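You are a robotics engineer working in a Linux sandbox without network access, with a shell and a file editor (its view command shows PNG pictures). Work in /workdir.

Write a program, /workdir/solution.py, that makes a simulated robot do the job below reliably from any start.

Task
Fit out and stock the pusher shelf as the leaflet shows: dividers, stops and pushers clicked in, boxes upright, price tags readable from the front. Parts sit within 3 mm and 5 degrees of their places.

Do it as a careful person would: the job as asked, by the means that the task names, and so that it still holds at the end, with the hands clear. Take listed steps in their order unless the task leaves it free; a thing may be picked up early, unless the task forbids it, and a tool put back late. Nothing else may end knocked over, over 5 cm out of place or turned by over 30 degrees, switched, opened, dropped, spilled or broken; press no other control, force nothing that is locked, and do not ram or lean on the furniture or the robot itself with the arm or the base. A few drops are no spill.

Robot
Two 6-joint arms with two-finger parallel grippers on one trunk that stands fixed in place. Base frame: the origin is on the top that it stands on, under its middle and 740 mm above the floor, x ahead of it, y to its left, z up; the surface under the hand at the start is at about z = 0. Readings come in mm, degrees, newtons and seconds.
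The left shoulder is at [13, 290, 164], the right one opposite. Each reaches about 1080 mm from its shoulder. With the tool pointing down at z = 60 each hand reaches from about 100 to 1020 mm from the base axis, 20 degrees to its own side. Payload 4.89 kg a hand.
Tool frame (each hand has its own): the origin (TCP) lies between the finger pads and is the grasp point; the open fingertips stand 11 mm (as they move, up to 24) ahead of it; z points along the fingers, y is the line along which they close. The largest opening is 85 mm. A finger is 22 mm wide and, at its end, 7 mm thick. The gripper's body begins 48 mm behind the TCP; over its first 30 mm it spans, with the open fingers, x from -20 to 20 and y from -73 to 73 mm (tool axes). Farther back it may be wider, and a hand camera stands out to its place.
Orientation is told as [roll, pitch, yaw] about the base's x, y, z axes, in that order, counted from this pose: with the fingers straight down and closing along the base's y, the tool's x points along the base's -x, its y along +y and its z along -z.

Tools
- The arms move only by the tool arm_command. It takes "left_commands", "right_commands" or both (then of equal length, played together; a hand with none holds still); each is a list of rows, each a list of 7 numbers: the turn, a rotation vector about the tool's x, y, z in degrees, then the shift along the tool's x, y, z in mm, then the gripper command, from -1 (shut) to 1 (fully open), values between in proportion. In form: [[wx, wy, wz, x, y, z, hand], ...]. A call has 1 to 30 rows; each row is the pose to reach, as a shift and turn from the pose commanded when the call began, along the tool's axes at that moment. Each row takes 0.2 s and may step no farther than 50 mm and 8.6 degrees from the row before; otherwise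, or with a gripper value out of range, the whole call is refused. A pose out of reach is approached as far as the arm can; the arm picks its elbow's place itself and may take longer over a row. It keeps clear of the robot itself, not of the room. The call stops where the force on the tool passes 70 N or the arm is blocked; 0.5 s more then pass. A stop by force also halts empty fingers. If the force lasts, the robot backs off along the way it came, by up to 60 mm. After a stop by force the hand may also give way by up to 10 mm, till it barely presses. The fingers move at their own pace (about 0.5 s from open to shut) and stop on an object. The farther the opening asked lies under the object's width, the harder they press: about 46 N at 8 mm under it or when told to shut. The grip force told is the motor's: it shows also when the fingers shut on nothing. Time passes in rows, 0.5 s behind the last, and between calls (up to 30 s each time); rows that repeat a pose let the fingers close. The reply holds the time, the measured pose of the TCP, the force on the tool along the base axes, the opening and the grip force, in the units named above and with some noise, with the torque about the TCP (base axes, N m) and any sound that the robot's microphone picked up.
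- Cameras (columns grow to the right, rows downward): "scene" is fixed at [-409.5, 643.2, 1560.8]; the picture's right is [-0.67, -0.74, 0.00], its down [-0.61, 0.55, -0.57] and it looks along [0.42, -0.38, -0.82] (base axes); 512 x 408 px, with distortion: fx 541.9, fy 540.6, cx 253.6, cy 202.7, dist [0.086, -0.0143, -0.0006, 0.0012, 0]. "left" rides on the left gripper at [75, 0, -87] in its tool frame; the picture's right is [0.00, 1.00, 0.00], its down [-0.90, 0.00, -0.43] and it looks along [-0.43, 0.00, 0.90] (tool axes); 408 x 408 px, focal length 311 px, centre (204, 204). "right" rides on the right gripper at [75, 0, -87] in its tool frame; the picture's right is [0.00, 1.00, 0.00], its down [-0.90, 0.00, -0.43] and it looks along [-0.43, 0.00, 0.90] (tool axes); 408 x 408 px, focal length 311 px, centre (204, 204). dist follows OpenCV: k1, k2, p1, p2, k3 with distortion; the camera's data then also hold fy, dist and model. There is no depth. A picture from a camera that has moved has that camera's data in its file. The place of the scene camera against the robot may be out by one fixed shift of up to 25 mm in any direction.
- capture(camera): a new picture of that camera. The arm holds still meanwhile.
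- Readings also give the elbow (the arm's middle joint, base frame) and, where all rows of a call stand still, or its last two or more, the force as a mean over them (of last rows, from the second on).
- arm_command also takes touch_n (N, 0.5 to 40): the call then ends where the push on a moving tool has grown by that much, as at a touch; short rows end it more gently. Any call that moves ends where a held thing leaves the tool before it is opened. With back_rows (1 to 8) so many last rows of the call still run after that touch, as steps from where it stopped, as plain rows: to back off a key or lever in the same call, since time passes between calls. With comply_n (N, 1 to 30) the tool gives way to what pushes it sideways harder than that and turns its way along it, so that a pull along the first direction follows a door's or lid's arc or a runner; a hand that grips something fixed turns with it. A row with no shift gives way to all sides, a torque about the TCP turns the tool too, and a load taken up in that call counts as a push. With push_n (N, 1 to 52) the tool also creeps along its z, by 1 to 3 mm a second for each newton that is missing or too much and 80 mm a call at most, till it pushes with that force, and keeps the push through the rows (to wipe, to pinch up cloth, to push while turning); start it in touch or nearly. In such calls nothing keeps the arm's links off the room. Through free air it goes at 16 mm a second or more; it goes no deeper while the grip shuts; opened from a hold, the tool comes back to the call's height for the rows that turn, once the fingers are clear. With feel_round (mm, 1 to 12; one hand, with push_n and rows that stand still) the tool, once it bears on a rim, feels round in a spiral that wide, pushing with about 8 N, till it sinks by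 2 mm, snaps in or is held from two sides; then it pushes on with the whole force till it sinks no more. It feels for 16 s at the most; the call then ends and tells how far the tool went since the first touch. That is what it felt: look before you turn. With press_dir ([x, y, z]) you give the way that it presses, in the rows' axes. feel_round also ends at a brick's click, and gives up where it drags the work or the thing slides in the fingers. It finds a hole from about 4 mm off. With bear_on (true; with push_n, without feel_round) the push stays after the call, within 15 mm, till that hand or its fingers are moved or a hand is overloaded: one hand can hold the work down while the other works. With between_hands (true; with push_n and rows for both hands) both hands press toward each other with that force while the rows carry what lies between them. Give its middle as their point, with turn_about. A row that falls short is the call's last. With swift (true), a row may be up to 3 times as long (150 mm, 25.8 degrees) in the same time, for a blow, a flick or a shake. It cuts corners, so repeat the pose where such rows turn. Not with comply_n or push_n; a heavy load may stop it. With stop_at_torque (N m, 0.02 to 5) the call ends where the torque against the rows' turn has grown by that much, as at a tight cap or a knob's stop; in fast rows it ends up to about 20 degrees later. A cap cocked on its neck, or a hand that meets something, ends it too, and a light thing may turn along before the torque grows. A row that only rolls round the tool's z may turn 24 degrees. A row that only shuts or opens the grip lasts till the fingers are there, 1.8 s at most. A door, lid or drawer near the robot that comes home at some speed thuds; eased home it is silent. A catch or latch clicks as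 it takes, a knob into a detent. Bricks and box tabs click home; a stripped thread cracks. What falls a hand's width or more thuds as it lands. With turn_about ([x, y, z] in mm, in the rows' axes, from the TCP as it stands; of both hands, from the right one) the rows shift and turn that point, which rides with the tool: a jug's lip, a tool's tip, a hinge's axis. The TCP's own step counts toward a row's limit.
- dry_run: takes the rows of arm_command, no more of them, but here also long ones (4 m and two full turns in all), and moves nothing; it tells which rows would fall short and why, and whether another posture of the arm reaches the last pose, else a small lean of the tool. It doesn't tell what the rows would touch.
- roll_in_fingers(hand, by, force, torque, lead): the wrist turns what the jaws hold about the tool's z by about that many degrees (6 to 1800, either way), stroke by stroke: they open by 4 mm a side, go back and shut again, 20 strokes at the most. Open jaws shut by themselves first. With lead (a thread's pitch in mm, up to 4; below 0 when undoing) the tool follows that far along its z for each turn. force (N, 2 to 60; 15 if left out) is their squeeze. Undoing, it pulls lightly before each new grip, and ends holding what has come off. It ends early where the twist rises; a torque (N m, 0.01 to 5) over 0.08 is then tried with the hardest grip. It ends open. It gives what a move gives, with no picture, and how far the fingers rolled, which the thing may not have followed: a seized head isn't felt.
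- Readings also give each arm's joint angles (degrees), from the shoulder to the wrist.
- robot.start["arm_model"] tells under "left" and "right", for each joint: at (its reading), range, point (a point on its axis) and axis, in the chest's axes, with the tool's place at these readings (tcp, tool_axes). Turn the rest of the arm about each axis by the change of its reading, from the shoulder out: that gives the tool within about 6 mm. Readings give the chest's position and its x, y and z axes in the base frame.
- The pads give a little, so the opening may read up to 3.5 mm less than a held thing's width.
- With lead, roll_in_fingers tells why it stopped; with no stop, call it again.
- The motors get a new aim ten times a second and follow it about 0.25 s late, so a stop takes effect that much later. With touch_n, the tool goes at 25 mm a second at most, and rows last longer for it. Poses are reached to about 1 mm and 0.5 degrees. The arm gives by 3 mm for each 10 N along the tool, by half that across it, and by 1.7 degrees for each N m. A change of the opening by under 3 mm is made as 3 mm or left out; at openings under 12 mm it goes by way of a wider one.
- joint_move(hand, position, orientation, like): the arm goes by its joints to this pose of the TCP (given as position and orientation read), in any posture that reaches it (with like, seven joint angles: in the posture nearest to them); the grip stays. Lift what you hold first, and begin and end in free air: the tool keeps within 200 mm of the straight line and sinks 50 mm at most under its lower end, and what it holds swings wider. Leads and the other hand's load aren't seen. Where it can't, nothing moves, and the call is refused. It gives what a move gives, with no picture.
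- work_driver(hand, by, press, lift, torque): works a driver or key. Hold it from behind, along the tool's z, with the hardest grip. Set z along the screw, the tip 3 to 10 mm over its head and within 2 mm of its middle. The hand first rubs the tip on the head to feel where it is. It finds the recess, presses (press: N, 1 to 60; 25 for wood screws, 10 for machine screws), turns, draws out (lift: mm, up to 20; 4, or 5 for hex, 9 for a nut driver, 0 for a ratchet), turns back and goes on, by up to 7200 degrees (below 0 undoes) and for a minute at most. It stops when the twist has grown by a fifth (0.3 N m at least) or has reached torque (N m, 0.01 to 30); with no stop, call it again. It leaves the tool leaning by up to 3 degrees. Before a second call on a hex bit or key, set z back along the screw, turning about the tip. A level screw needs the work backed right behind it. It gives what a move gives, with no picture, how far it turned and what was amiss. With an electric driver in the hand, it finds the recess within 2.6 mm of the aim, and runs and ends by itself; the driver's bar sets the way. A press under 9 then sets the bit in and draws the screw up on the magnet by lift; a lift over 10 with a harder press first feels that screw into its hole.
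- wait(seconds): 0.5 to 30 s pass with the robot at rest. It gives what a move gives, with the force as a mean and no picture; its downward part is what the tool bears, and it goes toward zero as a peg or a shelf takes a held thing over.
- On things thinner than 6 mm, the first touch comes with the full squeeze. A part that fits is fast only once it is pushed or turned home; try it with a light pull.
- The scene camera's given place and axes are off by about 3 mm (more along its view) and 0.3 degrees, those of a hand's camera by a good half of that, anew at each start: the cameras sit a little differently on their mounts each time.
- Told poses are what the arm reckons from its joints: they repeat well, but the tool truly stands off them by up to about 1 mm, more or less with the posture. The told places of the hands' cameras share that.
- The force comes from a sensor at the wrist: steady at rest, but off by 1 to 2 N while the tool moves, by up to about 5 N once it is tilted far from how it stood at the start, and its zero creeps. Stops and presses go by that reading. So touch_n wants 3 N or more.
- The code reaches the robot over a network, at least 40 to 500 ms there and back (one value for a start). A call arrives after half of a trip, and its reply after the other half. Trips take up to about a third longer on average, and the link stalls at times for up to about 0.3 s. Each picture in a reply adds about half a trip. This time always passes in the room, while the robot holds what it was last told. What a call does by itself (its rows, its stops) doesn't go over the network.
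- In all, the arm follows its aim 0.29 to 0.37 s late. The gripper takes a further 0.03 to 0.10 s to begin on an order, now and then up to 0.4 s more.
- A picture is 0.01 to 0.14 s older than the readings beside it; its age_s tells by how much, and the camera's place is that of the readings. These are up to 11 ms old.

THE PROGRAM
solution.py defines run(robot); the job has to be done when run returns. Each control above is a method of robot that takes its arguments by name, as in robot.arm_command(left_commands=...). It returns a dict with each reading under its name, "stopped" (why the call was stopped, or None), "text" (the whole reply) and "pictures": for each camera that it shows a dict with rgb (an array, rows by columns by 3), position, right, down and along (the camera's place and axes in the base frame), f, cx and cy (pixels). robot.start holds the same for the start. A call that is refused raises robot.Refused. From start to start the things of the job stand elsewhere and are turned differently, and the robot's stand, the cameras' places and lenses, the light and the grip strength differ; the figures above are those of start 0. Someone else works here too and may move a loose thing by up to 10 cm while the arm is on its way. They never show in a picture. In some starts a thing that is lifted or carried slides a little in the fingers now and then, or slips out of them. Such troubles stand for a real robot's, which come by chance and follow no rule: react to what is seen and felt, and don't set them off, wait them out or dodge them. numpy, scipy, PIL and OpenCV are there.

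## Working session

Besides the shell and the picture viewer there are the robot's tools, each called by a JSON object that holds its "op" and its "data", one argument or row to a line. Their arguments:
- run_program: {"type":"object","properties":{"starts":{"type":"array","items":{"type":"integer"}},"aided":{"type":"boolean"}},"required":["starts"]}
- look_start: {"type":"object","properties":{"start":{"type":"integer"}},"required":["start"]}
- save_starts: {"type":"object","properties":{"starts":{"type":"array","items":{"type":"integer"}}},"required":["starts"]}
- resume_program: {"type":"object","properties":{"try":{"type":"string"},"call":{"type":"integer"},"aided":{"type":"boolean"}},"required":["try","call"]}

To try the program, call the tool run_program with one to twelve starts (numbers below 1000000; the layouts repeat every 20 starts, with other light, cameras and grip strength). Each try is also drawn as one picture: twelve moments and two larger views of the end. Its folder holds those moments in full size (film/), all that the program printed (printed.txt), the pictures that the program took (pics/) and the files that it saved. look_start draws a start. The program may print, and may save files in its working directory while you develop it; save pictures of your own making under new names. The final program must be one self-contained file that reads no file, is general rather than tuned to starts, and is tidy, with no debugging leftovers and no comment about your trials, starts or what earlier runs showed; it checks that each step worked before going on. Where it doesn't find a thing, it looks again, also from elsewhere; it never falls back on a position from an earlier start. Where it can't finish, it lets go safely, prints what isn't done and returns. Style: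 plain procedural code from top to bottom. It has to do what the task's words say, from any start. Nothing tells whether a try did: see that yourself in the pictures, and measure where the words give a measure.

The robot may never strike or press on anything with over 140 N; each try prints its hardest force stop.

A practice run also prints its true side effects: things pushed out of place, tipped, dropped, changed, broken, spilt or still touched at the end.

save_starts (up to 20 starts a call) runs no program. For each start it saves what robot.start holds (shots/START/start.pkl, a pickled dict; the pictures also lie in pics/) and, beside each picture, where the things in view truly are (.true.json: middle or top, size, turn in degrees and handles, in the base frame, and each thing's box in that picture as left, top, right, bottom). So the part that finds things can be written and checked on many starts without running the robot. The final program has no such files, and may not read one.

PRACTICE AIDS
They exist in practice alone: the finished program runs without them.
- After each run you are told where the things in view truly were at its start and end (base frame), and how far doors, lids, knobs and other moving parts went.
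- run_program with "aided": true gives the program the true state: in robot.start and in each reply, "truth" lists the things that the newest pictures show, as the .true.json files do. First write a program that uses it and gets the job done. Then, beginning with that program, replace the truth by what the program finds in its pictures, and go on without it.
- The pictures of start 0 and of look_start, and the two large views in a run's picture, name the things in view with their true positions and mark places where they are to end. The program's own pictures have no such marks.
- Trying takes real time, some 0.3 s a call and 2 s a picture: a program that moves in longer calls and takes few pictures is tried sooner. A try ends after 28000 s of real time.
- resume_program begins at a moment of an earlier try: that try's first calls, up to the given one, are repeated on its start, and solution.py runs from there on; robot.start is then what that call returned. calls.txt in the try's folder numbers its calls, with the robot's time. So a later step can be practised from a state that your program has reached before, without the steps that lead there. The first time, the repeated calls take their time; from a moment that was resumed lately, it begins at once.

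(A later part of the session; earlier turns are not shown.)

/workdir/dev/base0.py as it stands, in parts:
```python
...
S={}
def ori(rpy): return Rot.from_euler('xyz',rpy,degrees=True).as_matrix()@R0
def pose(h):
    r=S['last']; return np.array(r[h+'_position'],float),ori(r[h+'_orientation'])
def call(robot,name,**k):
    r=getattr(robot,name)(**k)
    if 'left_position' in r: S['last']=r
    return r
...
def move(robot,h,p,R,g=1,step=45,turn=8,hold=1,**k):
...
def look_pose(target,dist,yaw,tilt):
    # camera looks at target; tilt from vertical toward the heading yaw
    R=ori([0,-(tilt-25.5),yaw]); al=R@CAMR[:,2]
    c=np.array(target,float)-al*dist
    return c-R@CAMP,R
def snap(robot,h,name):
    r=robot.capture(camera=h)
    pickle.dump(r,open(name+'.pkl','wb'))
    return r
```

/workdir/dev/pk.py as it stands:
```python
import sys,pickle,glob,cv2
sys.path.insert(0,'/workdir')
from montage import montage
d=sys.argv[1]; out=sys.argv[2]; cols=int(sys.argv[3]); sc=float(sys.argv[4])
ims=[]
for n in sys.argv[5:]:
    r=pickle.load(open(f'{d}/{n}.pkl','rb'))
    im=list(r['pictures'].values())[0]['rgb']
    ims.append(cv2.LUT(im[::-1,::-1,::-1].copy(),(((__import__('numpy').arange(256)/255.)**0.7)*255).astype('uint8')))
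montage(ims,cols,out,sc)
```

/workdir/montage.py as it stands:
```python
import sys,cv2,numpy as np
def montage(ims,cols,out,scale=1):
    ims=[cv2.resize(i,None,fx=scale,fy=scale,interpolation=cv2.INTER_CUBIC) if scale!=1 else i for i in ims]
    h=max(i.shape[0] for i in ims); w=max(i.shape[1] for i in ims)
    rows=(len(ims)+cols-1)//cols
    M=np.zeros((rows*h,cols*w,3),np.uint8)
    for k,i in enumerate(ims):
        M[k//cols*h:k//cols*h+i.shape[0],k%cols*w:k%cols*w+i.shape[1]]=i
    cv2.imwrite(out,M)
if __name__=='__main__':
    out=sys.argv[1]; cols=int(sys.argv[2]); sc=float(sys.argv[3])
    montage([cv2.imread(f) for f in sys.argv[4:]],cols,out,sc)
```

View /workdir/view/a.png

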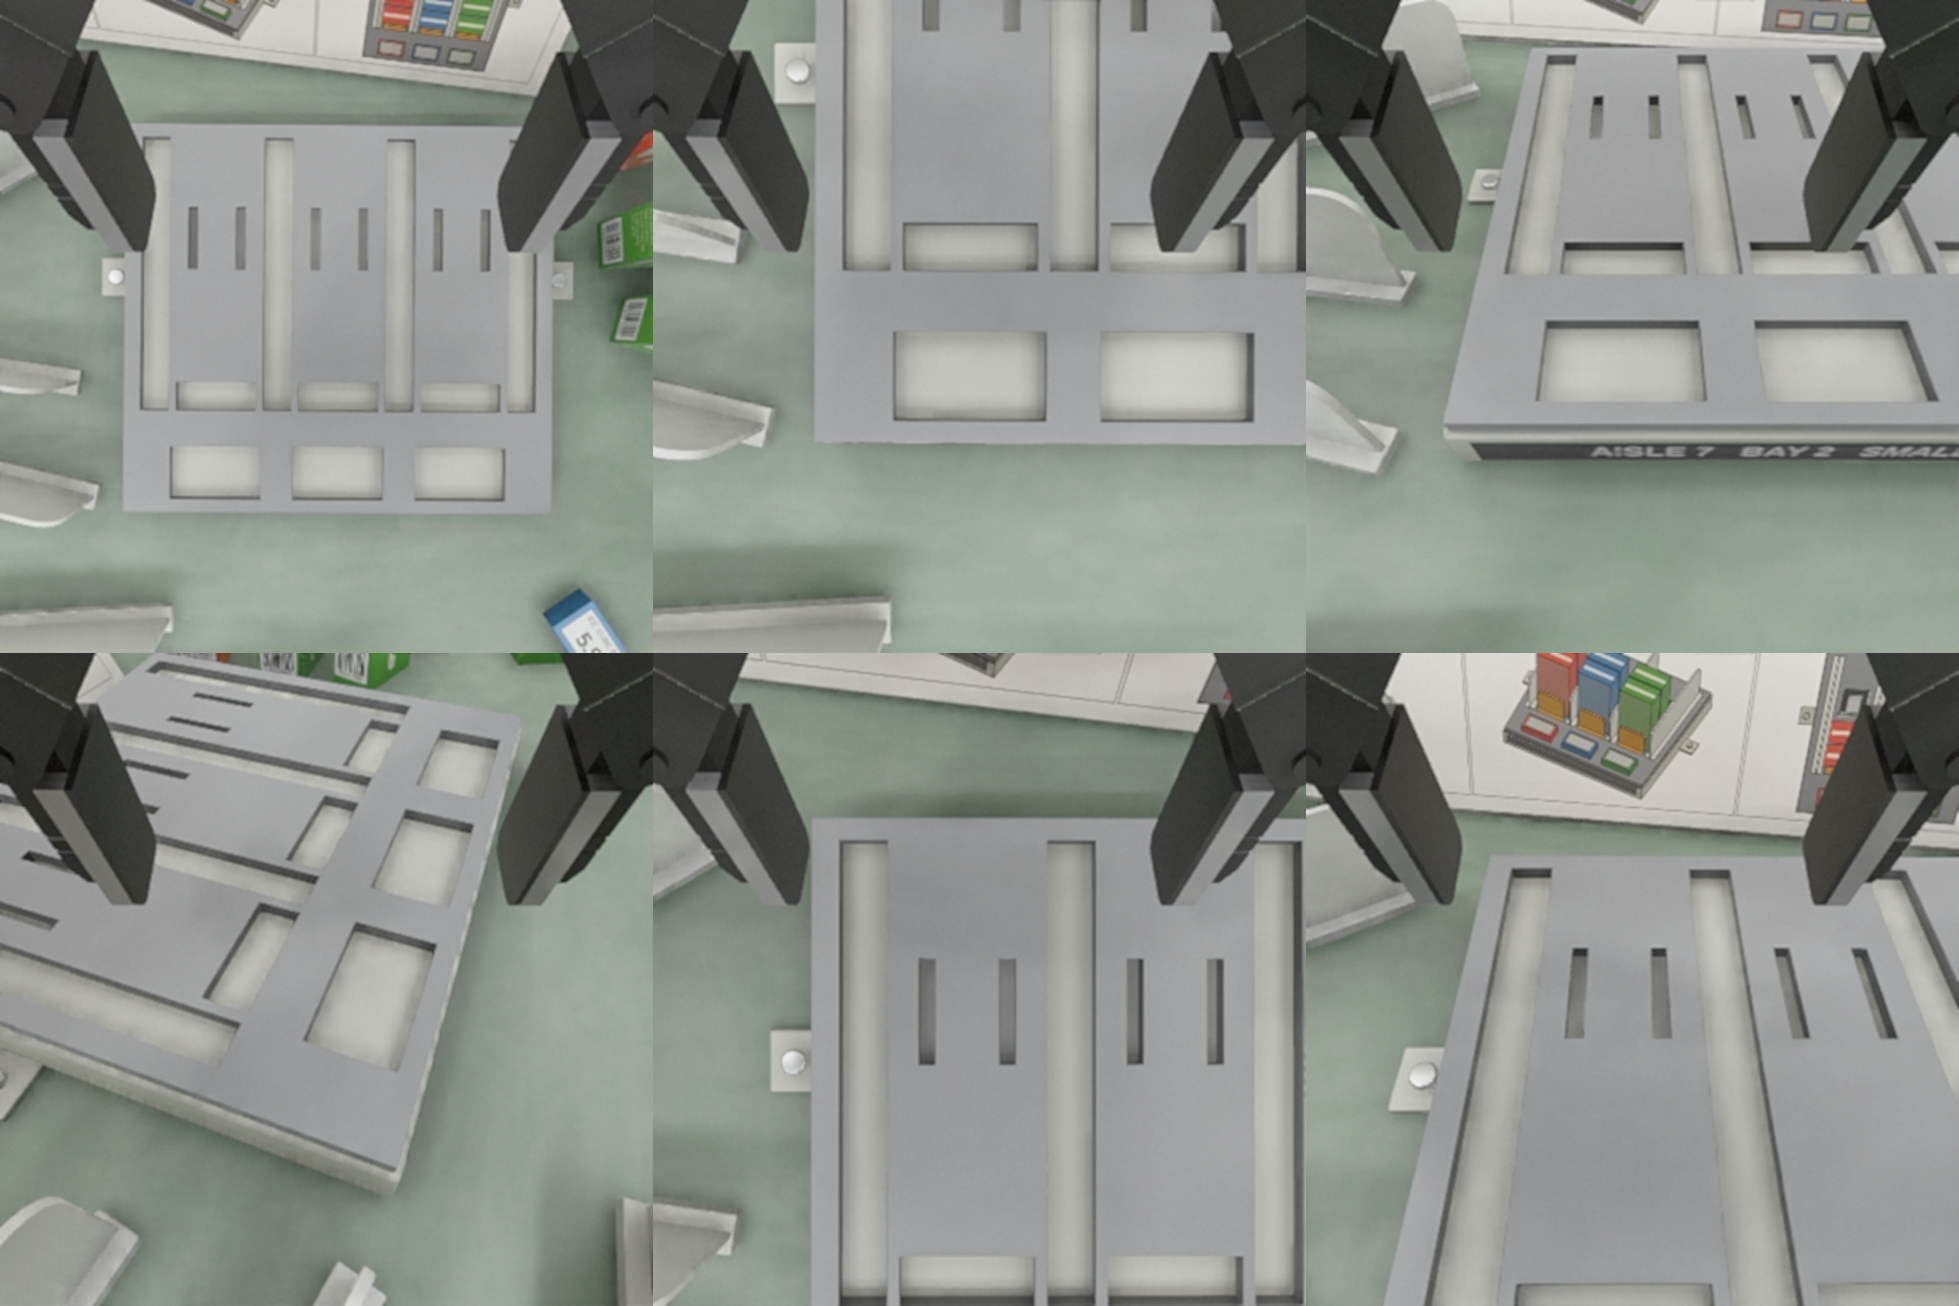

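View /workdir/view/b.png

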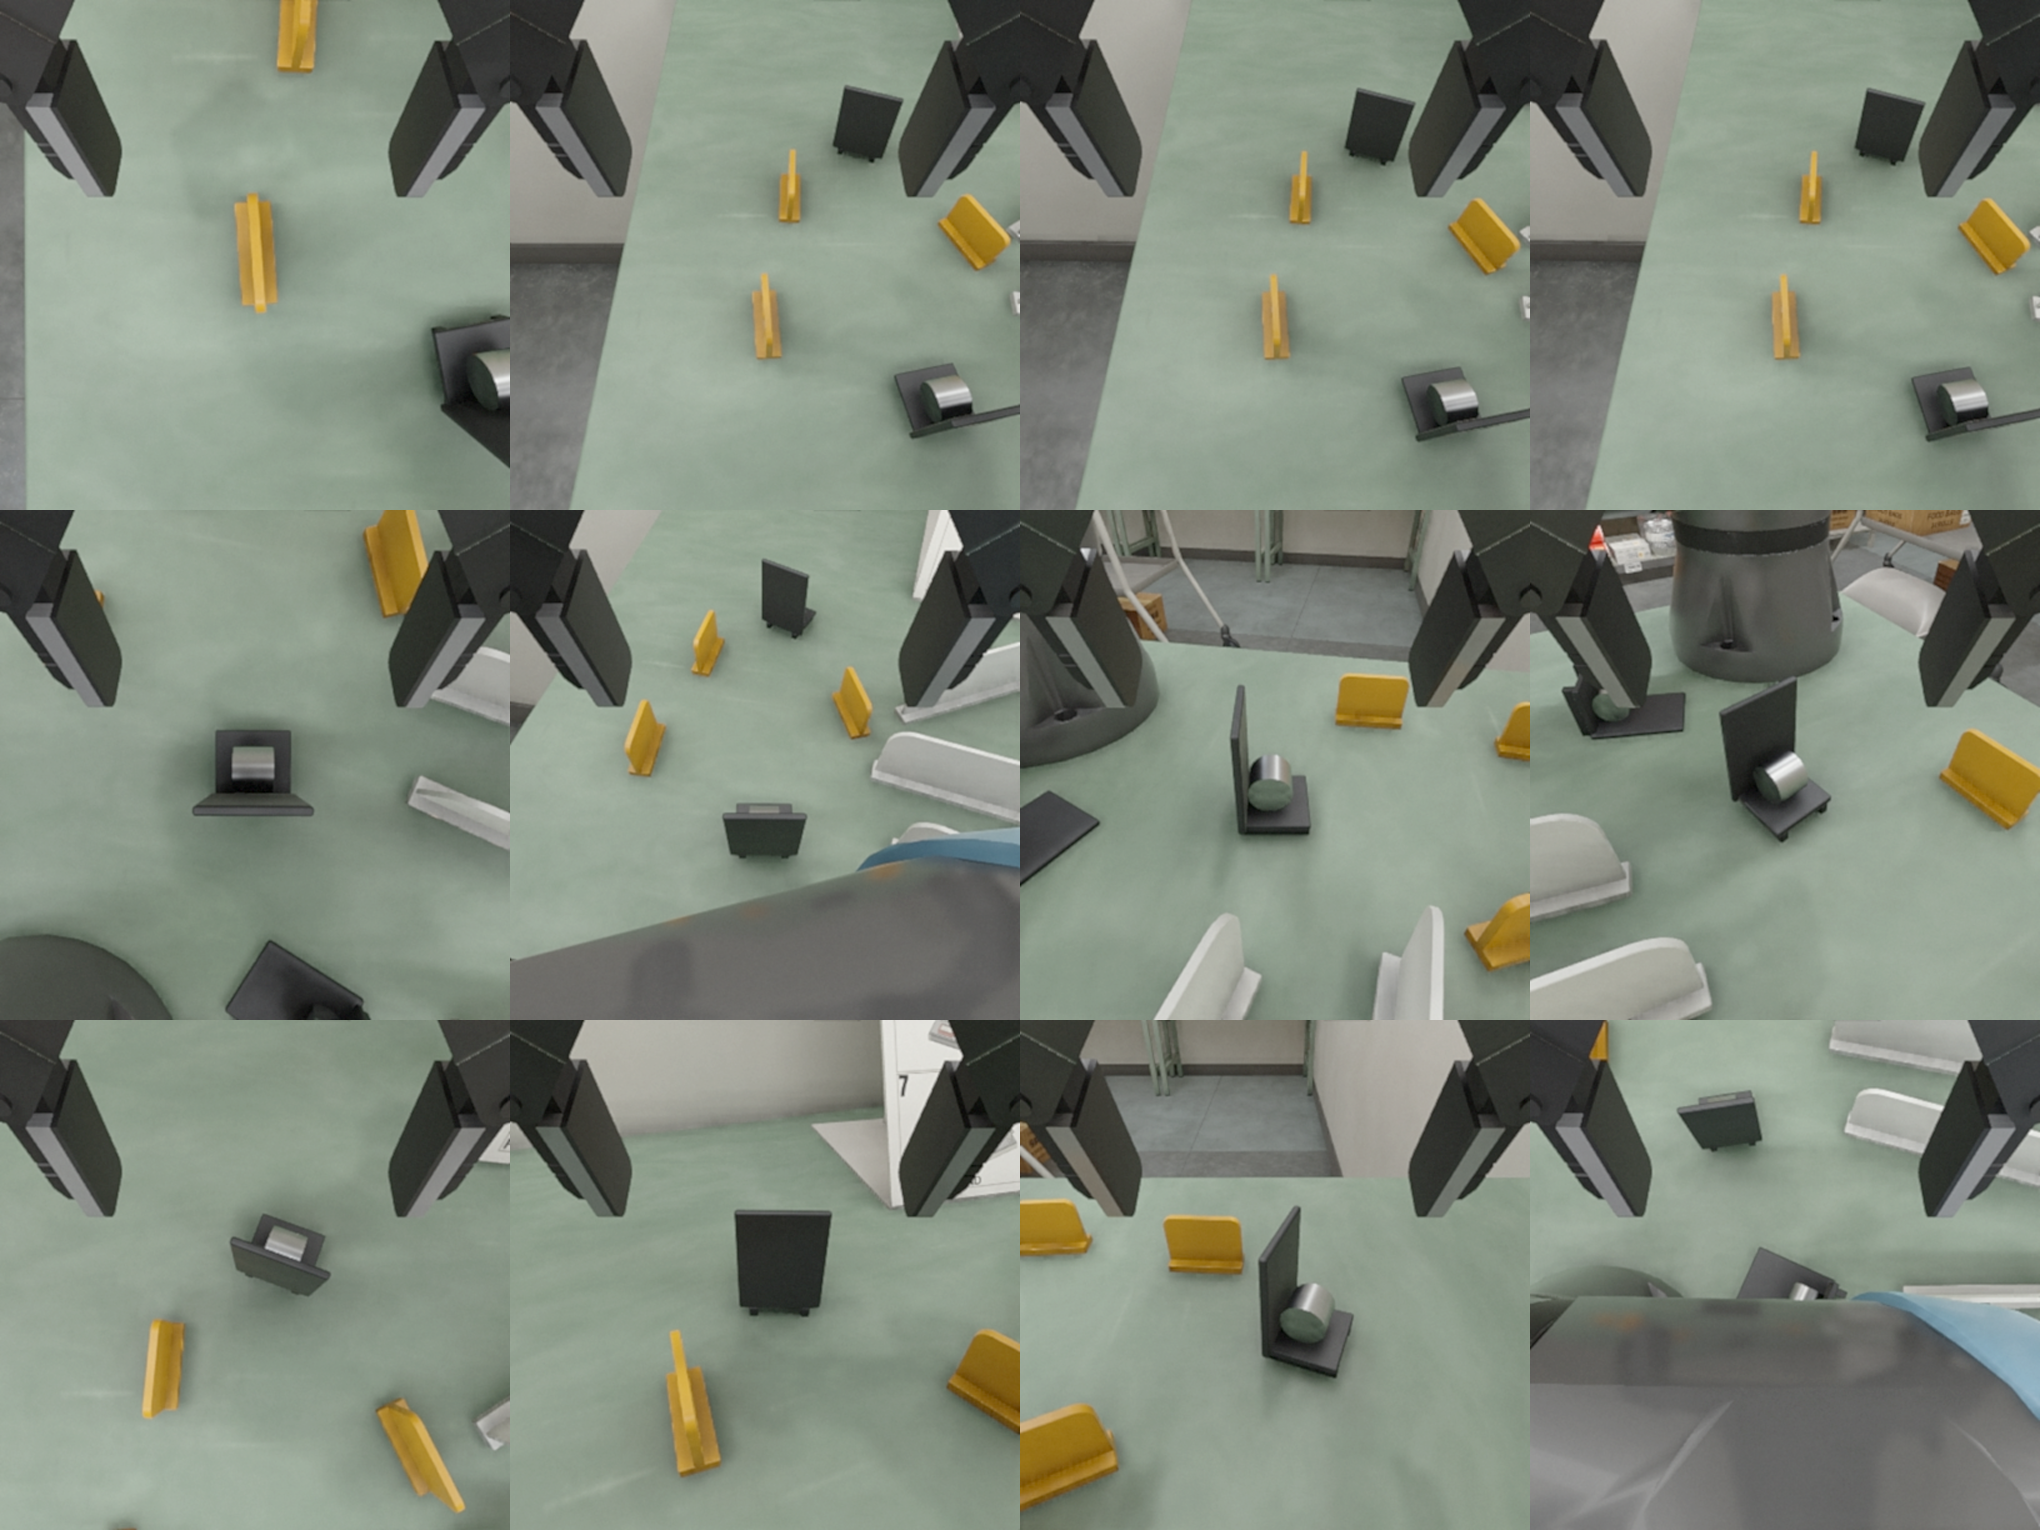

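View /workdir/view/c.png

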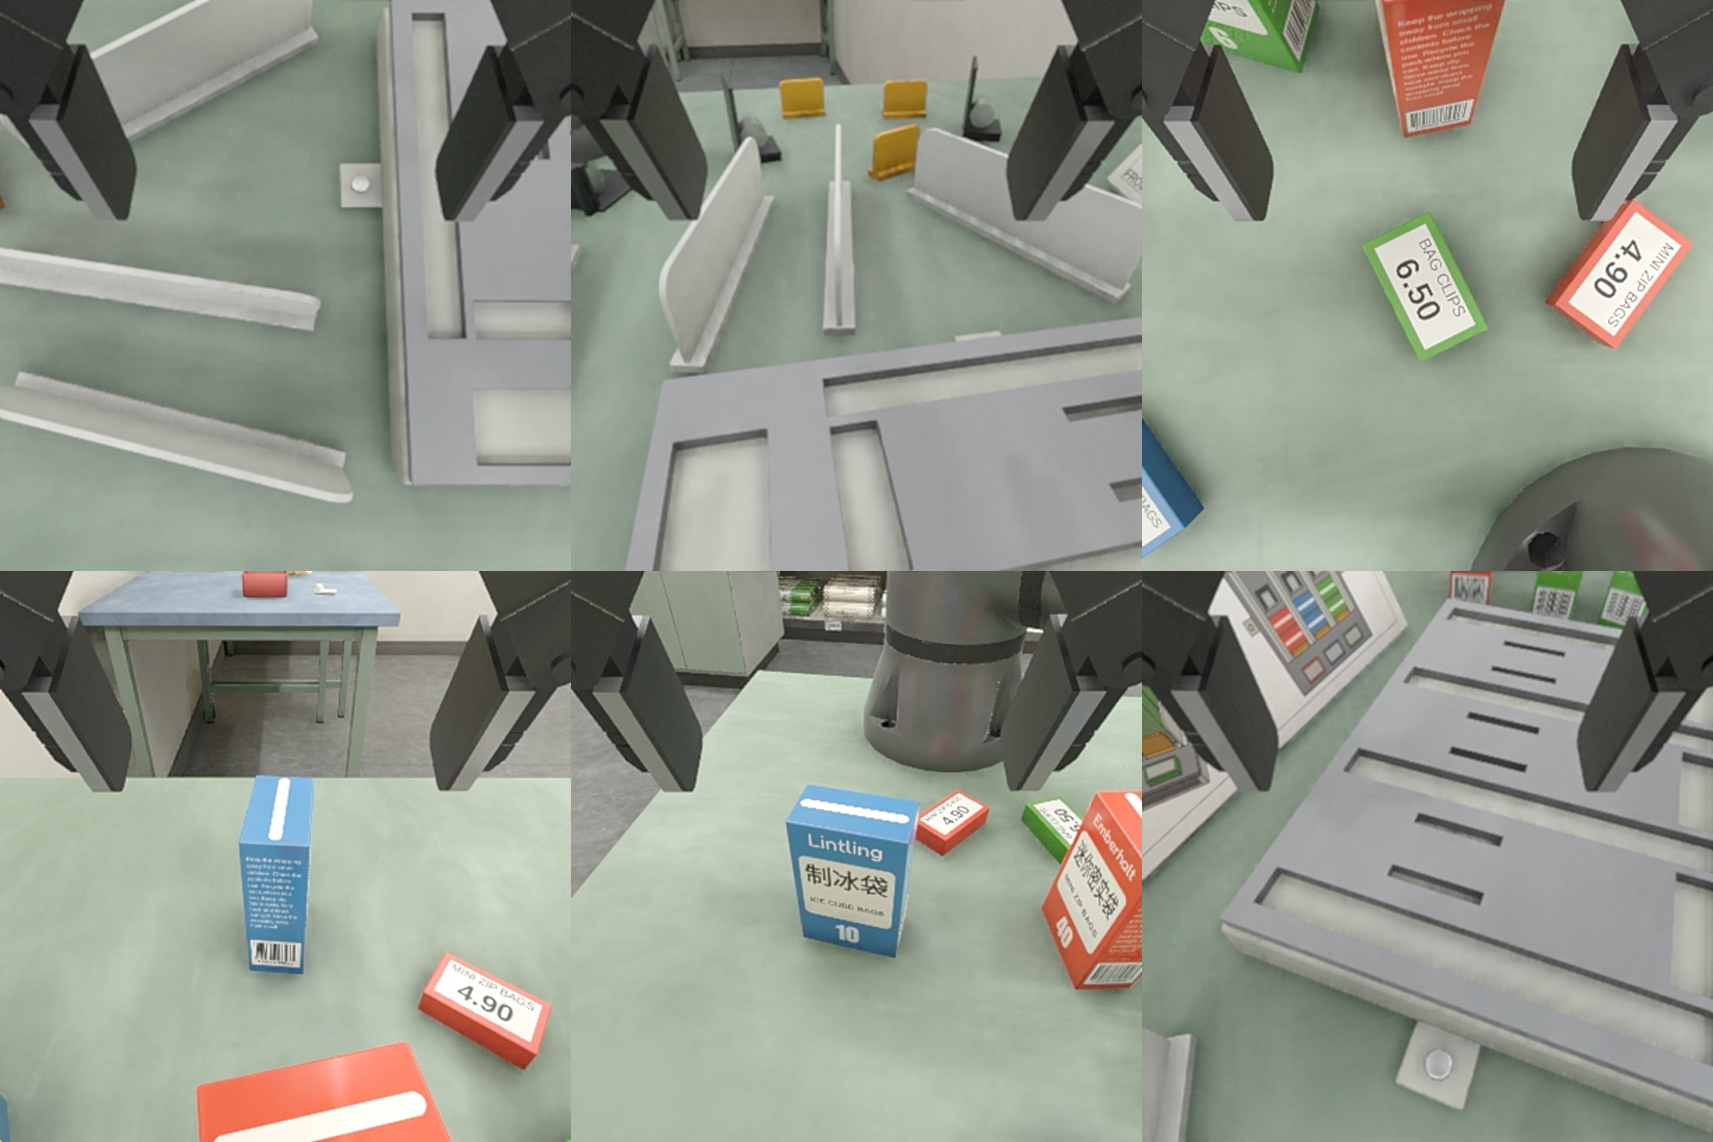

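```bash
cd /workdir; cat > dev/fit0.py <<'E'
import pickle,numpy as np,cv2
from scipy.spatial.transform import Rotation as Rot
from scipy.optimize import least_squares
from scipy.ndimage import map_coordinates
def load(p):
    r=pickle.load(open(p,'rb')); c=list(r['pictures'].values())[0]
    R=np.array([c['right'],c['down'],c['along']]).T
    u,_,vt=np.linalg.svd(R); R=u@vt
    return dict(R=R,p=np.array(c['position'],float),f=c['f'],rgb=c['rgb'])
def ortho(c,z,x0,x1,y0,y1,s=3):
    X,Y=np.meshgrid(np.arange(x1,x0,-1/s),np.arange(y1,y0,-1/s),indexing='ij')
    P=(np.stack([X,Y,np.full_like(X,z)],-1)-c['p'])@c['R']
    u=(P[...,0]/P[...,2]*c['f']+203.5).astype('f4'); v=(P[...,1]/P[...,2]*c['f']+203.5).astype('f4')
    return cv2.remap(c['rgb'],u,v,cv2.INTER_CUBIC)
E
cat > dev/t1.py <<'E'
import sys; sys.path.insert(0,'dev')
from fit0 import *
c=load('runs/004_start1/shelf0.pkl'); d=load('runs/004_start1/shelf1.pkl')
for z in (16,18,20,22,24,26,28):
    a=ortho(c,z,190,450,-180,110).astype(float).mean(2); b=ortho(d,z,190,450,-180,110).astype(float).mean(2)
    sl=(slice(350,740),slice(100,760))
    print(z,cv2.phaseCorrelate(a[sl],b[sl]))
o=ortho(c,22,190,450,-190,110,4)
cv2.imwrite('view/o.png',o[...,::-1])
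E
python3 dev/t1.py
```

```text
16 ((0.5198188556550463, 0.05032616789947042), 0.15792917250118044)
18 ((0.36982124923235915, -0.0490826466457861), 0.16036179510082177)
20 ((0.31471959156505136, -0.09527935943287957), 0.1935637702451501)
22 ((0.36310602172994777, -0.12396552294120511), 0.22658219735412796)
24 ((0.4232393466548956, -0.007899721308547214), 0.2685405614344308)
26 ((0.4331115405806827, -0.21414865231886893), 0.31569294511111634)
28 ((0.6277256592480853, -0.12915218053490207), 0.37401313620891313)
```

View /workdir/view/o.png

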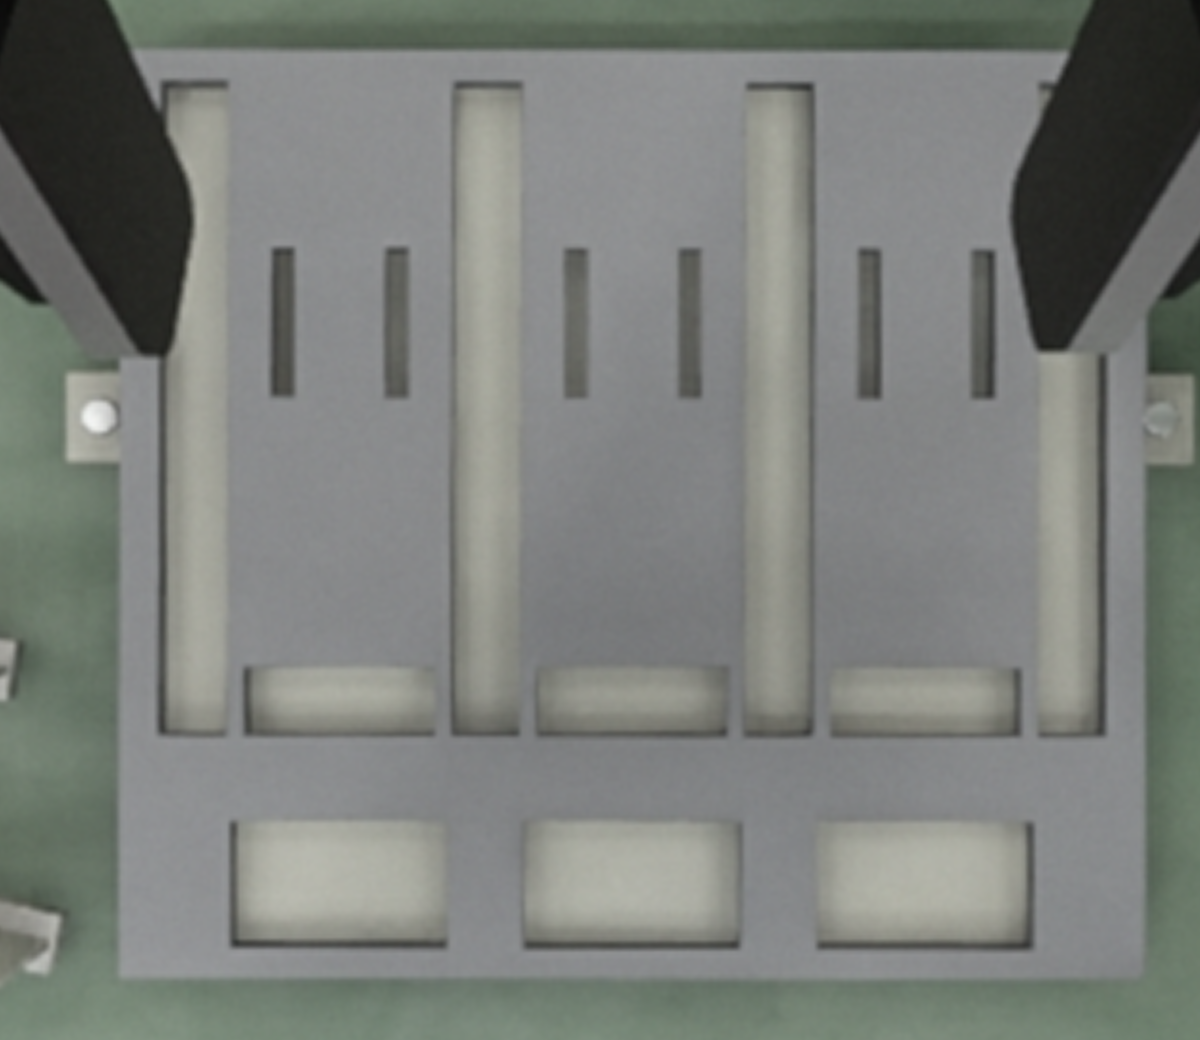

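```bash
cd /workdir; cat > dev/t2.py <<'E'
import sys; sys.path.insert(0,'dev')
from fit0 import *
names=['shelf0','shelf1','shA0','shA1','shA2','shB0','shB1','shB2','div0','div1']
C=[load(f'runs/004_start1/{n}.pkl') for n in names]
for c in C: c['g']=cv2.GaussianBlur(c['rgb'].astype('f4').mean(2),(0,0),0.6)
keys=['x','y','z','yaw','rx','ry','rz','tx','ty','tz','pitch','d0','d1','dw','s0','s1','sw','t0','t1','tw','p0','p1','pw','pc','W','L']
q=dict(x=321.6,y=-48,z=26,yaw=0.0,rx=0,ry=0,rz=0,tx=0,ty=0,tz=0,pitch=72,d0=-54.8,d1=106,dw=8.6,s0=-54.8,s1=-37.8,sw=23.6,t0=-107.5,t1=-76.2,tw=26.6,p0=28,p1=65,pw=3,pc=14,W=126,L=114)
def rects(q):
    r=[(q['d0'],q['d1'],k*q['pitch']-q['dw'],k*q['pitch']+q['dw']) for k in(-1.5,-.5,.5,1.5)]
    for k in(-1,0,1):
        v=k*q['pitch']
        r+=[(q['s0'],q['s1'],v-q['sw'],v+q['sw']),(q['t0'],q['t1'],v-q['tw'],v+q['tw'])]
        r+=[(q['p0'],q['p1'],v+s*q['pc']-q['pw'],v+s*q['pc']+q['pw']) for s in(-1,1)]
    return r+[(-q['L'],q['L'],-q['W'],q['W'])]
ns=None
def samples(q):
    global ns
    P=[];N=[];I=[];cnt=[]
    for i,(a,b,c,d) in enumerate(rects(q)):
        for (p0,p1,n) in[((a,c),(a,d),(1,0)),((b,c),(b,d),(-1,0)),((a,c),(b,c),(0,1)),((a,d),(b,d),(0,-1))]:
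            L=np.hypot(p1[0]-p0[0],p1[1]-p0[1]); m=max(1,int(L/4)) if ns is None else ns[len(cnt)]; cnt.append(m)
            t=(np.arange(m)+1)/(m+1)
            P.append(np.outer(1-t,p0)+np.outer(t,p1)); N.append(np.tile(n,(m,1))); I+= [i]*m
    ns=cnt
    P=np.vstack(P);N=np.vstack(N).astype(float)
    R=Rot.from_euler('z',q['yaw'],degrees=True).as_matrix()
    return np.c_[P,np.zeros(len(P))]@R.T+[q['x'],q['y'],q['z']],np.c_[N,np.zeros(len(N))]@R.T,np.array(I)
def proj(c,q,P):
    X=(P-c['p'])@c['R']; X=(X-[q['tx'],q['ty'],q['tz']])@Rot.from_rotvec([q['rx'],q['ry'],q['rz']],degrees=True).as_matrix()
    return X[:,:2]/X[:,2:]*c['f']+203.5
for it,rng in enumerate([7,5,4,3,2,2,1.5,1.5]):
    P,N,I=samples(q); M=[]
    for c in C:
        u=proj(c,q,P); T=np.cross(N,[0,0,1.]); t=proj(c,q,P+T*.1)-u; n=np.c_[-t[:,1],t[:,0]]; n/=np.linalg.norm(n,axis=1)[:,None]
        n*=np.sign(((proj(c,q,P+N*.1)-u)*n).sum(1))[:,None]
        wall=((proj(c,q,P-[0,0,5.])-u)*n).sum(1)
        s=np.arange(-rng-.5,rng+.51,.25)
        pr=map_coordinates(c['g'],[u[:,1:]+n[:,1:]*s,u[:,:1]+n[:,:1]*s],order=3)
        d=(pr[:,4:]-pr[:,:-4]); ss=s[2:-2]
        slot=np.isin(I,[6,7,10,11,14,15]); outer=I==16
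        sign=np.where(outer,1,np.where((wall>0)|slot,-1,1))
        d=d*sign[:,None]; k=d.argmax(1); kk=np.clip(k,1,len(ss)-2); r=np.arange(len(k))
        a,b,e=d[r,kk-1],d[r,kk],d[r,kk+1]; off=ss[kk]+.25*.5*(a-e)/np.minimum(a-2*b+e,-1e-6)
        ok=(k==kk)&(b>3)&(u>8).all(1)&(u<400).all(1)&((wall>3.5)|(wall<-1)|outer)&~((u[:,1]>245)&(abs(u[:,0]-204)>100))
        M.append((ok,u+n*off[:,None],n))
    def res(x):
        qq=dict(zip(keys,x)); P,_,_=samples(qq)
        return np.concatenate([((proj(c,qq,P[ok])-m[ok])*n[ok]).sum(1) for c,(ok,m,n) in zip(C,M)]+[x[4:7]/.2*.3,x[7:10]/2*.3])
    r=least_squares(res,[q[k] for k in keys],loss='soft_l1',f_scale=.3); q=dict(zip(keys,r.x))
    print(len(r.fun),np.median(abs(r.fun)))
print({k:round(float(v),2) for k,v in q.items()})
k=0
for nm,(ok,m,n) in zip(names,M):
    print(nm,ok.sum(),np.median(abs(r.fun[k:k+ok.sum()])).round(2)); k+=ok.sum()
E
python3 dev/t2.py
```

```text
2781 0.20048264678267128
2735 0.1910872814437299
2739 0.17790410333605616
2710 0.17240844845571587
2661 0.16806782526607705
2664 0.1663745624816591
2653 0.1633250644608855
2651 0.1635908103305739
{'x': 322.0, 'y': -48.21, 'z': 28.24, 'yaw': -0.03, 'rx': -0.06, 'ry': -0.12, 'rz': -0.1, 'tx': 0.27, 'ty': 0.08, 'tz': -0.85, 'pitch': 71.98, 'd0': -54.28, 'd1': 106.1, 'dw': 8.3, 's0': -54.41, 's1': -37.55, 'sw': 27.55, 't0': -106.52, 't1': -75.59, 'tw': 26.55, 'p0': 28.6, 'p1': 64.87, 'pw': 2.82, 'pc': 13.96, 'W': 125.87, 'L': 113.95}
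shelf0 307 0.17
shelf1 392 0.18
shA0 109 0.22
shA1 316 0.14
shA2 391 0.12
shB0 184 0.32
shB1 221 0.2
shB2 439 0.14
div0 116 0.13
div1 170 0.12
```

```bash
cd /workdir; cat dev/base0.py > solution.py; cat >> solution.py <<'E'
def show(r,h='left'):
    print('   ',r['stopped'],'|',r[h+'_position'],r[h+'_orientation'],'F',r[h+'_contact_force'],'T',r[h+'_wrist_torque'],'open',r[h+'_opening'],r[h+'_finger_force'],r['clock'],{k:v for k,v in r.items() if not k.startswith(('left','right','chest','text','pictures','truth','clock','stopped'))})
def G(mm): return mm/42.5-1
def run(robot):
    S['last']=robot.start
    p,R=pose('left'); move(robot,'left',[p[0]-100,p[1],400],R)
    p,R=pose('right'); move(robot,'right',[400,-500,400],R)
    move(robot,'left',*look_pose([494,-160,52],205,-4,52))
    move(robot,'left',*look_pose([494,-160,52],140,-4,52))
    snap(robot,'left','top0')
    move(robot,'left',*look_pose([494,-160,52],125,-4,58))
    snap(robot,'left','top1')
    move(robot,'left',*look_pose([494,-160,52],205,-4,52))
    move(robot,'left',[300,100,200],ori([0,0,0]))
    print(robot.dry_run(left_commands=[[0,0,0,100,100,0,1],[0,0,0,170,290,150,1],[0,0,0,0,0,0,1]]))
    print(robot.dry_run(left_commands=[[0,0,0,170,290,150,1]]))
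    print(robot.dry_run(left_commands=[[0,0,170,0,0,0,1],[0,0,0,0,0,0,1]]))
    # divider at 293,195 yaw -8
    R=ori([0,0,82])
    move(robot,'left',[293,195,120],R,G(30)); snap(robot,'left','d0')
    show(move(robot,'left',[293,195,47],R,G(30))); snap(robot,'left','d1')
    show(call(robot,'arm_command',left_commands=[[0,0,0,0,0,0,-1]])); snap(robot,'left','d2')
    show(move(robot,'left',[293,195,130],R,-1)); snap(robot,'left','d3')
    R=ori([0,0,0])
    show(move(robot,'left',[348,59.8,130],R,-1))
    show(move(robot,'left',[348,59.8,82],R,-1)); snap(robot,'left','d4')
    r=move(robot,'left',[348,59.8,62],R,-1,step=2,touch_n=5); show(r); print(r['text']); snap(robot,'left','d5')
    r=call(robot,'arm_command',left_commands=[[0,0,0,0,0,0,-1]]*10,push_n=45,feel_round=4); show(r); print(r['text']); snap(robot,'left','d6')
    show(call(robot,'wait',seconds=0.5))
    show(call(robot,'arm_command',left_commands=[[0,0,0,0,0,-k*.5,-1] for k in range(1,8)],touch_n=3))
    show(call(robot,'arm_command',left_commands=[[0,0,0,0,0,0,G(30)]]))
    show(move(robot,'left',[348,59.8,150],R,G(30))); snap(robot,'left','d7')
E
```

```text
(no output)
```

{"op": "run_program", "data": {
  "starts": [1]
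}}

```text
start 1: the program ran to its end; ended at 45 s after 32 calls; force stops 0; side effects: none; picture: runs/005_start1/film.png
truly, at the start (base frame, mm): mini zip bag box middle [298.0, -329.0, 45.0], turned -168.0 degrees; mini zip bag box middle [439.0, -241.0, 45.0], turned -78.0 degrees; red price tag middle [209.0, -407.0, 8.0], turned 143.0 degrees; ice cube bag box middle [308.0, -461.0, 45.0], turned -95.0 degrees; ice cube bag box middle [425.0, -337.0, 45.0], turned -60.0 degrees; blue price tag middle [122.0, -208.0, 8.0], turned -145.0 degrees; bag clip box middle [317.0, -253.0, 45.0], turned -106.0 degrees; bag clip box middle [373.0, -243.0, 45.0], turned -87.0 degrees; green price tag middle [204.0, -329.0, 8.0], turned -154.0 degrees; shelf divider middle [128.0, 135.0, 27.0], turned 3.0 degrees; shelf divider middle [227.0, 182.0, 27.0], turned -13.0 degrees; shelf divider middle [293.0, 195.0, 27.0], turned -8.0 degrees; shelf divider middle [400.0, 186.0, 27.0], turned 31.0 degrees; front stop middle [290.0, 442.0, 18.0], turned 4.0 degrees; lane pusher middle [122.0, 294.0, 18.0], turned 159.0 degrees; front stop middle [355.0, 294.0, 18.0], turned 25.0 degrees
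truly, at the end (base frame, mm): mini zip bag box middle [298.0, -329.0, 45.0], turned -168.0 degrees; mini zip bag box middle [439.0, -241.0, 45.0], turned -78.0 degrees; red price tag middle [209.0, -407.0, 8.0], turned 143.0 degrees; ice cube bag box middle [308.0, -461.0, 45.0], turned -95.0 degrees; ice cube bag box middle [425.0, -337.0, 45.0], turned -60.0 degrees; blue price tag middle [122.0, -208.0, 8.0], turned -145.0 degrees; bag clip box middle [317.0, -253.0, 45.0], turned -106.0 degrees; bag clip box middle [373.0, -243.0, 45.0], turned -87.0 degrees; shelf divider middle [128.0, 135.0, 27.0], turned 3.0 degrees; shelf divider middle [227.0, 182.0, 27.0], turned -13.0 degrees; shelf divider middle [349.0, 60.0, 49.0], turned -90.0 degrees; shelf divider middle [400.0, 186.0, 27.0], turned 31.0 degrees; front stop middle [290.0, 442.0, 18.0], turned 4.0 degrees; lane pusher middle [122.0, 294.0, 18.0], turned 159.0 degrees; front stop middle [355.0, 294.0, 18.0], turned 25.0 degrees; lane pusher middle [242.0, 343.0, 33.0], turned -79.0 degrees
orce: 0.0
right_joint angles: [-35.8, -22.2, 0.0, 99.8, 77.6, 90.0, -35.9]
right_elbow: [-65.9, -320.1, 557.0]
left joints allow a turn about the tool's z of: [210.0, -140.0]
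chest position: [-0.1, -0.0, 163.9]
chest axes: [[1.0, 0.0, 0.0], [0.0, 1.0, 0.0], [0.0, 0.0, 1.0]]
stopped in row 9 (left hand): the force on the tool changed by as much as was asked; the commanded pose now lies on the row's line, as far along as the tool got
    stopped in row 10 (left hand): it sank and bears again, or is held from two sides; the commanded pose is now the measured one | [348.8, 59.8, 68.9] [0.3, -0.1, 0.2] F [-0.1, 0.6, 1.3] T [-0.14, -0.02, -0.03] open 2.9 51.7 38.5 {'the left tool went since the first touch': [0.2, 0.2, -1.2], 'heard': 'snap'}
clock: 38.5
left_position: [348.8, 59.8, 68.9]
left_orientation: [0.3, -0.1, 0.2]
left_contact_force: [-0.1, 0.6, 1.3]
left_mean force: [1.13, 0.23, 9.84]
left_wrist_torque: [-0.14, -0.02, -0.03]
left_opening: 2.9
left_finger_force: 51.7
left_joint angles: [34.6, 8.3, 0.0, 125.9, 134.2, 90.3, 34.8]
left_elbow: [106.9, 379.0, 584.9]
right_position: [399.6, -500.3, 399.8]
right_orientation: [0.0, 0.0, 0.0]
right_contact_force: [-0.1, -0.1, -0.6]
right_mean force: [0.04, 0.08, -0.52]
right_wrist_torque: [0.03, -0.01, 0.0]
right_opening: 85.3
right_finger_force: 0.0
right_joint angles: [-35.8, -22.2, 0.0, 99.8, 77.6, 90.0, -35.9]
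right_elbow: [-65.9, -320.1, 557.0]
left joints allow a turn about the tool's z of: [210.0, -140.0]
the left tool went since the first touch: [0.2, 0.2, -1.2]
chest position: [-0.1, -0.0, 163.9]
chest axes: [[1.0, -0.0001, 0.0], [0.0001, 1.0, 0.0], [0.0, 0.0, 1.0]]
heard: snap
stopped in row 10 (left hand): it sank and bears again, or is held from two sides; the commanded pose is now the measured one
    None | [348.8, 59.8, 68.9] [0.2, -0.1, 0.2] F [0.1, 0.6, 0.0] T [-0.1, 0.04, -0.04] open 2.9 51.5 39.9 {}
    stopped in row 5 (left hand): the force on the tool changed by as much as was asked; the commanded pose now lies on the row's line, as far along as the tool got | [348.8, 59.8, 68.9] [0.2, -0.1, 0.2] F [-0.2, 0.7, -0.2] T [-0.11, 0.01, -0.03] open 2.9 51.4 41.6 {}
    None | [348.8, 59.8, 68.9] [0.2, -0.1, 0.2] F [0.1, 0.2, 0.1] T [-0.03, 0.03, -0.01] open 29.9 0.2 42.8 {}
move left [348.   59.8 150. ] err [-0.4 -0.5  0. ] 0.35 None 44.3 [] [34.7, 0.4, 0.0, 119.8, 120.2, 90.3, 34.9]
    None | [347.6, 59.3, 150.0] [0.2, -0.2, 0.2] F [0.3, -0.2, -0.6] T [0.04, 0.07, -0.03] open 29.9 0.2 44.3 {}
```

```bash
cd /workdir; grep -v "^\(left\|right\|chest\|clock\)" runs/005_start1/printed.txt | cut -c1-900 | sed -n 7,28p; python3 dev/pk.py runs/005_start1 view/a.png 4 1.2 top0 top1 d0 d1 d2 d3 d4 d7
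```

```text
move left [300 100 200] err [-0.1  0.1  0. ] 0.14 None 13.3 [] [33.6, -12.2, 0.0, 122.7, 110.4, 90.1, 33.5]
{'stopped': None, 'text': "left hand would fall short: row 2, 3 (row 2: the arm would meet the robot's body; short by 164.0 mm and 0.0 degrees; another posture of the arm reaches the last pose)", 'left hand would fall short': "row 2, 3 (row 2: the arm would meet the robot's body; short by 164.0 mm and 0.0 degrees; another posture of the arm reaches the last pose)", 'pictures': {}}
{'stopped': None, 'text': "left hand would fall short: row 1 (row 1: the arm would meet the robot's body; short by 163.0 mm and 0.0 degrees; no clear posture reaches the last pose from here)", 'left hand would fall short': "row 1 (row 1: the arm would meet the robot's body; short by 163.0 mm and 0.0 degrees; no clear posture reaches the last pose from here)", 'pictures': {}}
{'stopped': None, 'text': 'every row is in reach', 'every row is in reach': '', 'pictures': {}}
move left [293 195 120] err [ 0.7 -0.1  0.5] 0.24 None 17.1 [] [19.6, -19.1, 0.0, 140.3, 121.0, 90.1, 101.4]
move left [293 195  47] err [-0.8 -0.4 -0.3] 0.28 None 18.8 [] [19.5, -8.7, 0.0, 147.6, 139.0, 89.8, 101.6]
    None | [292.2, 194.6, 46.7] [0.0, 0.2, 82.2] F [0.5, -0.1, 0.0] T [0.04, 0.08, 0.0] open 30.4 0.0 18.8 {}
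    None | [292.2, 194.6, 46.7] [0.0, 0.2, 82.2] F [0.5, -0.3, 0.2] T [0.05, 0.09, 0.01] open 2.9 51.2 20.4 {}
move left [293 195 130] err [-0.1  0.2  0.5] 0.25 None 22.1 [] [19.6, -20.3, 0.0, 139.3, 118.9, 90.1, 101.8]
    None | [292.9, 195.2, 130.5] [0.1, -0.1, 82.2] F [0.4, -0.2, -0.5] T [0.04, 0.06, -0.03] open 2.9 51.3 22.1 {}
move left [348.   59.8 130. ] err [-0.1 -0.1 -0.5] 0.3 None 25.6 [] [34.5, 2.0, 0.0, 121.6, 123.6, 90.0, 34.2]
    None | [347.9, 59.7, 129.5] [0.0, 0.0, -0.3] F [1.0, 0.3, -0.8] T [-0.04, 0.15, -0.01] open 2.9 51.5 25.6 {}
move left [348.   59.8  82. ] err [ 0.3 -0.2  0.5] 0.45 None 27.1 [] [34.6, 6.6, 0.0, 125.4, 132.4, 90.3, 34.8]
    None | [348.3, 59.6, 82.5] [0.0, -0.4, 0.2] F [0.5, 0.1, -0.1] T [-0.01, 0.08, 0.01] open 2.9 51.3 27.1 {}
move left [348.   59.8  62. ] err [ 0.7 -0.4  7.9] 0.24 stopped in row 9 (left hand): the force on the tool changed by as much as was asked; the commanded pose now lies on the row's line, as far along as the tool got 29.8 [] [34.4, 8.2, 0.0, 125.8, 133.8, 90.0, 34.6]
    stopped in row 9 (left hand): the force on the tool changed by as much as was asked; the commanded pose now lies on the row's line, as far along as the tool got | [348.7, 59.4, 69.9] [0.1, 0.1, 0.2] F [0.9, 0.4, 0.7] T [0.02, 0.06, -0.04] open 2.9 51.7 29.8 {}
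stopped in row 9 (left hand): the force on the tool changed by as much as was asked; the commanded pose now lies on the row's line, as far along as the tool got
    stopped in row 10 (left hand): it sank and bears again, or is held from two sides; the commanded pose is now the measured one | [348.8, 59.8, 68.9] [0.3, -0.1, 0.2] F [-0.1, 0.6, 1.3] T [-0.14, -0.02, -0.03] open 2.9 51.7 38.5 {'the left tool went since the first touch': [0.2, 0.2, -1.2], 'heard': 'snap'}
the left tool went since the first touch: [0.2, 0.2, -1.2]
heard: snap
stopped in row 10 (left hand): it sank and bears again, or is held from two sides; the commanded pose is now the measured one
    None | [348.8, 59.8, 68.9] [0.2, -0.1, 0.2] F [0.1, 0.6, 0.0] T [-0.1, 0.04, -0.04] open 2.9 51.5 39.9 {}
```

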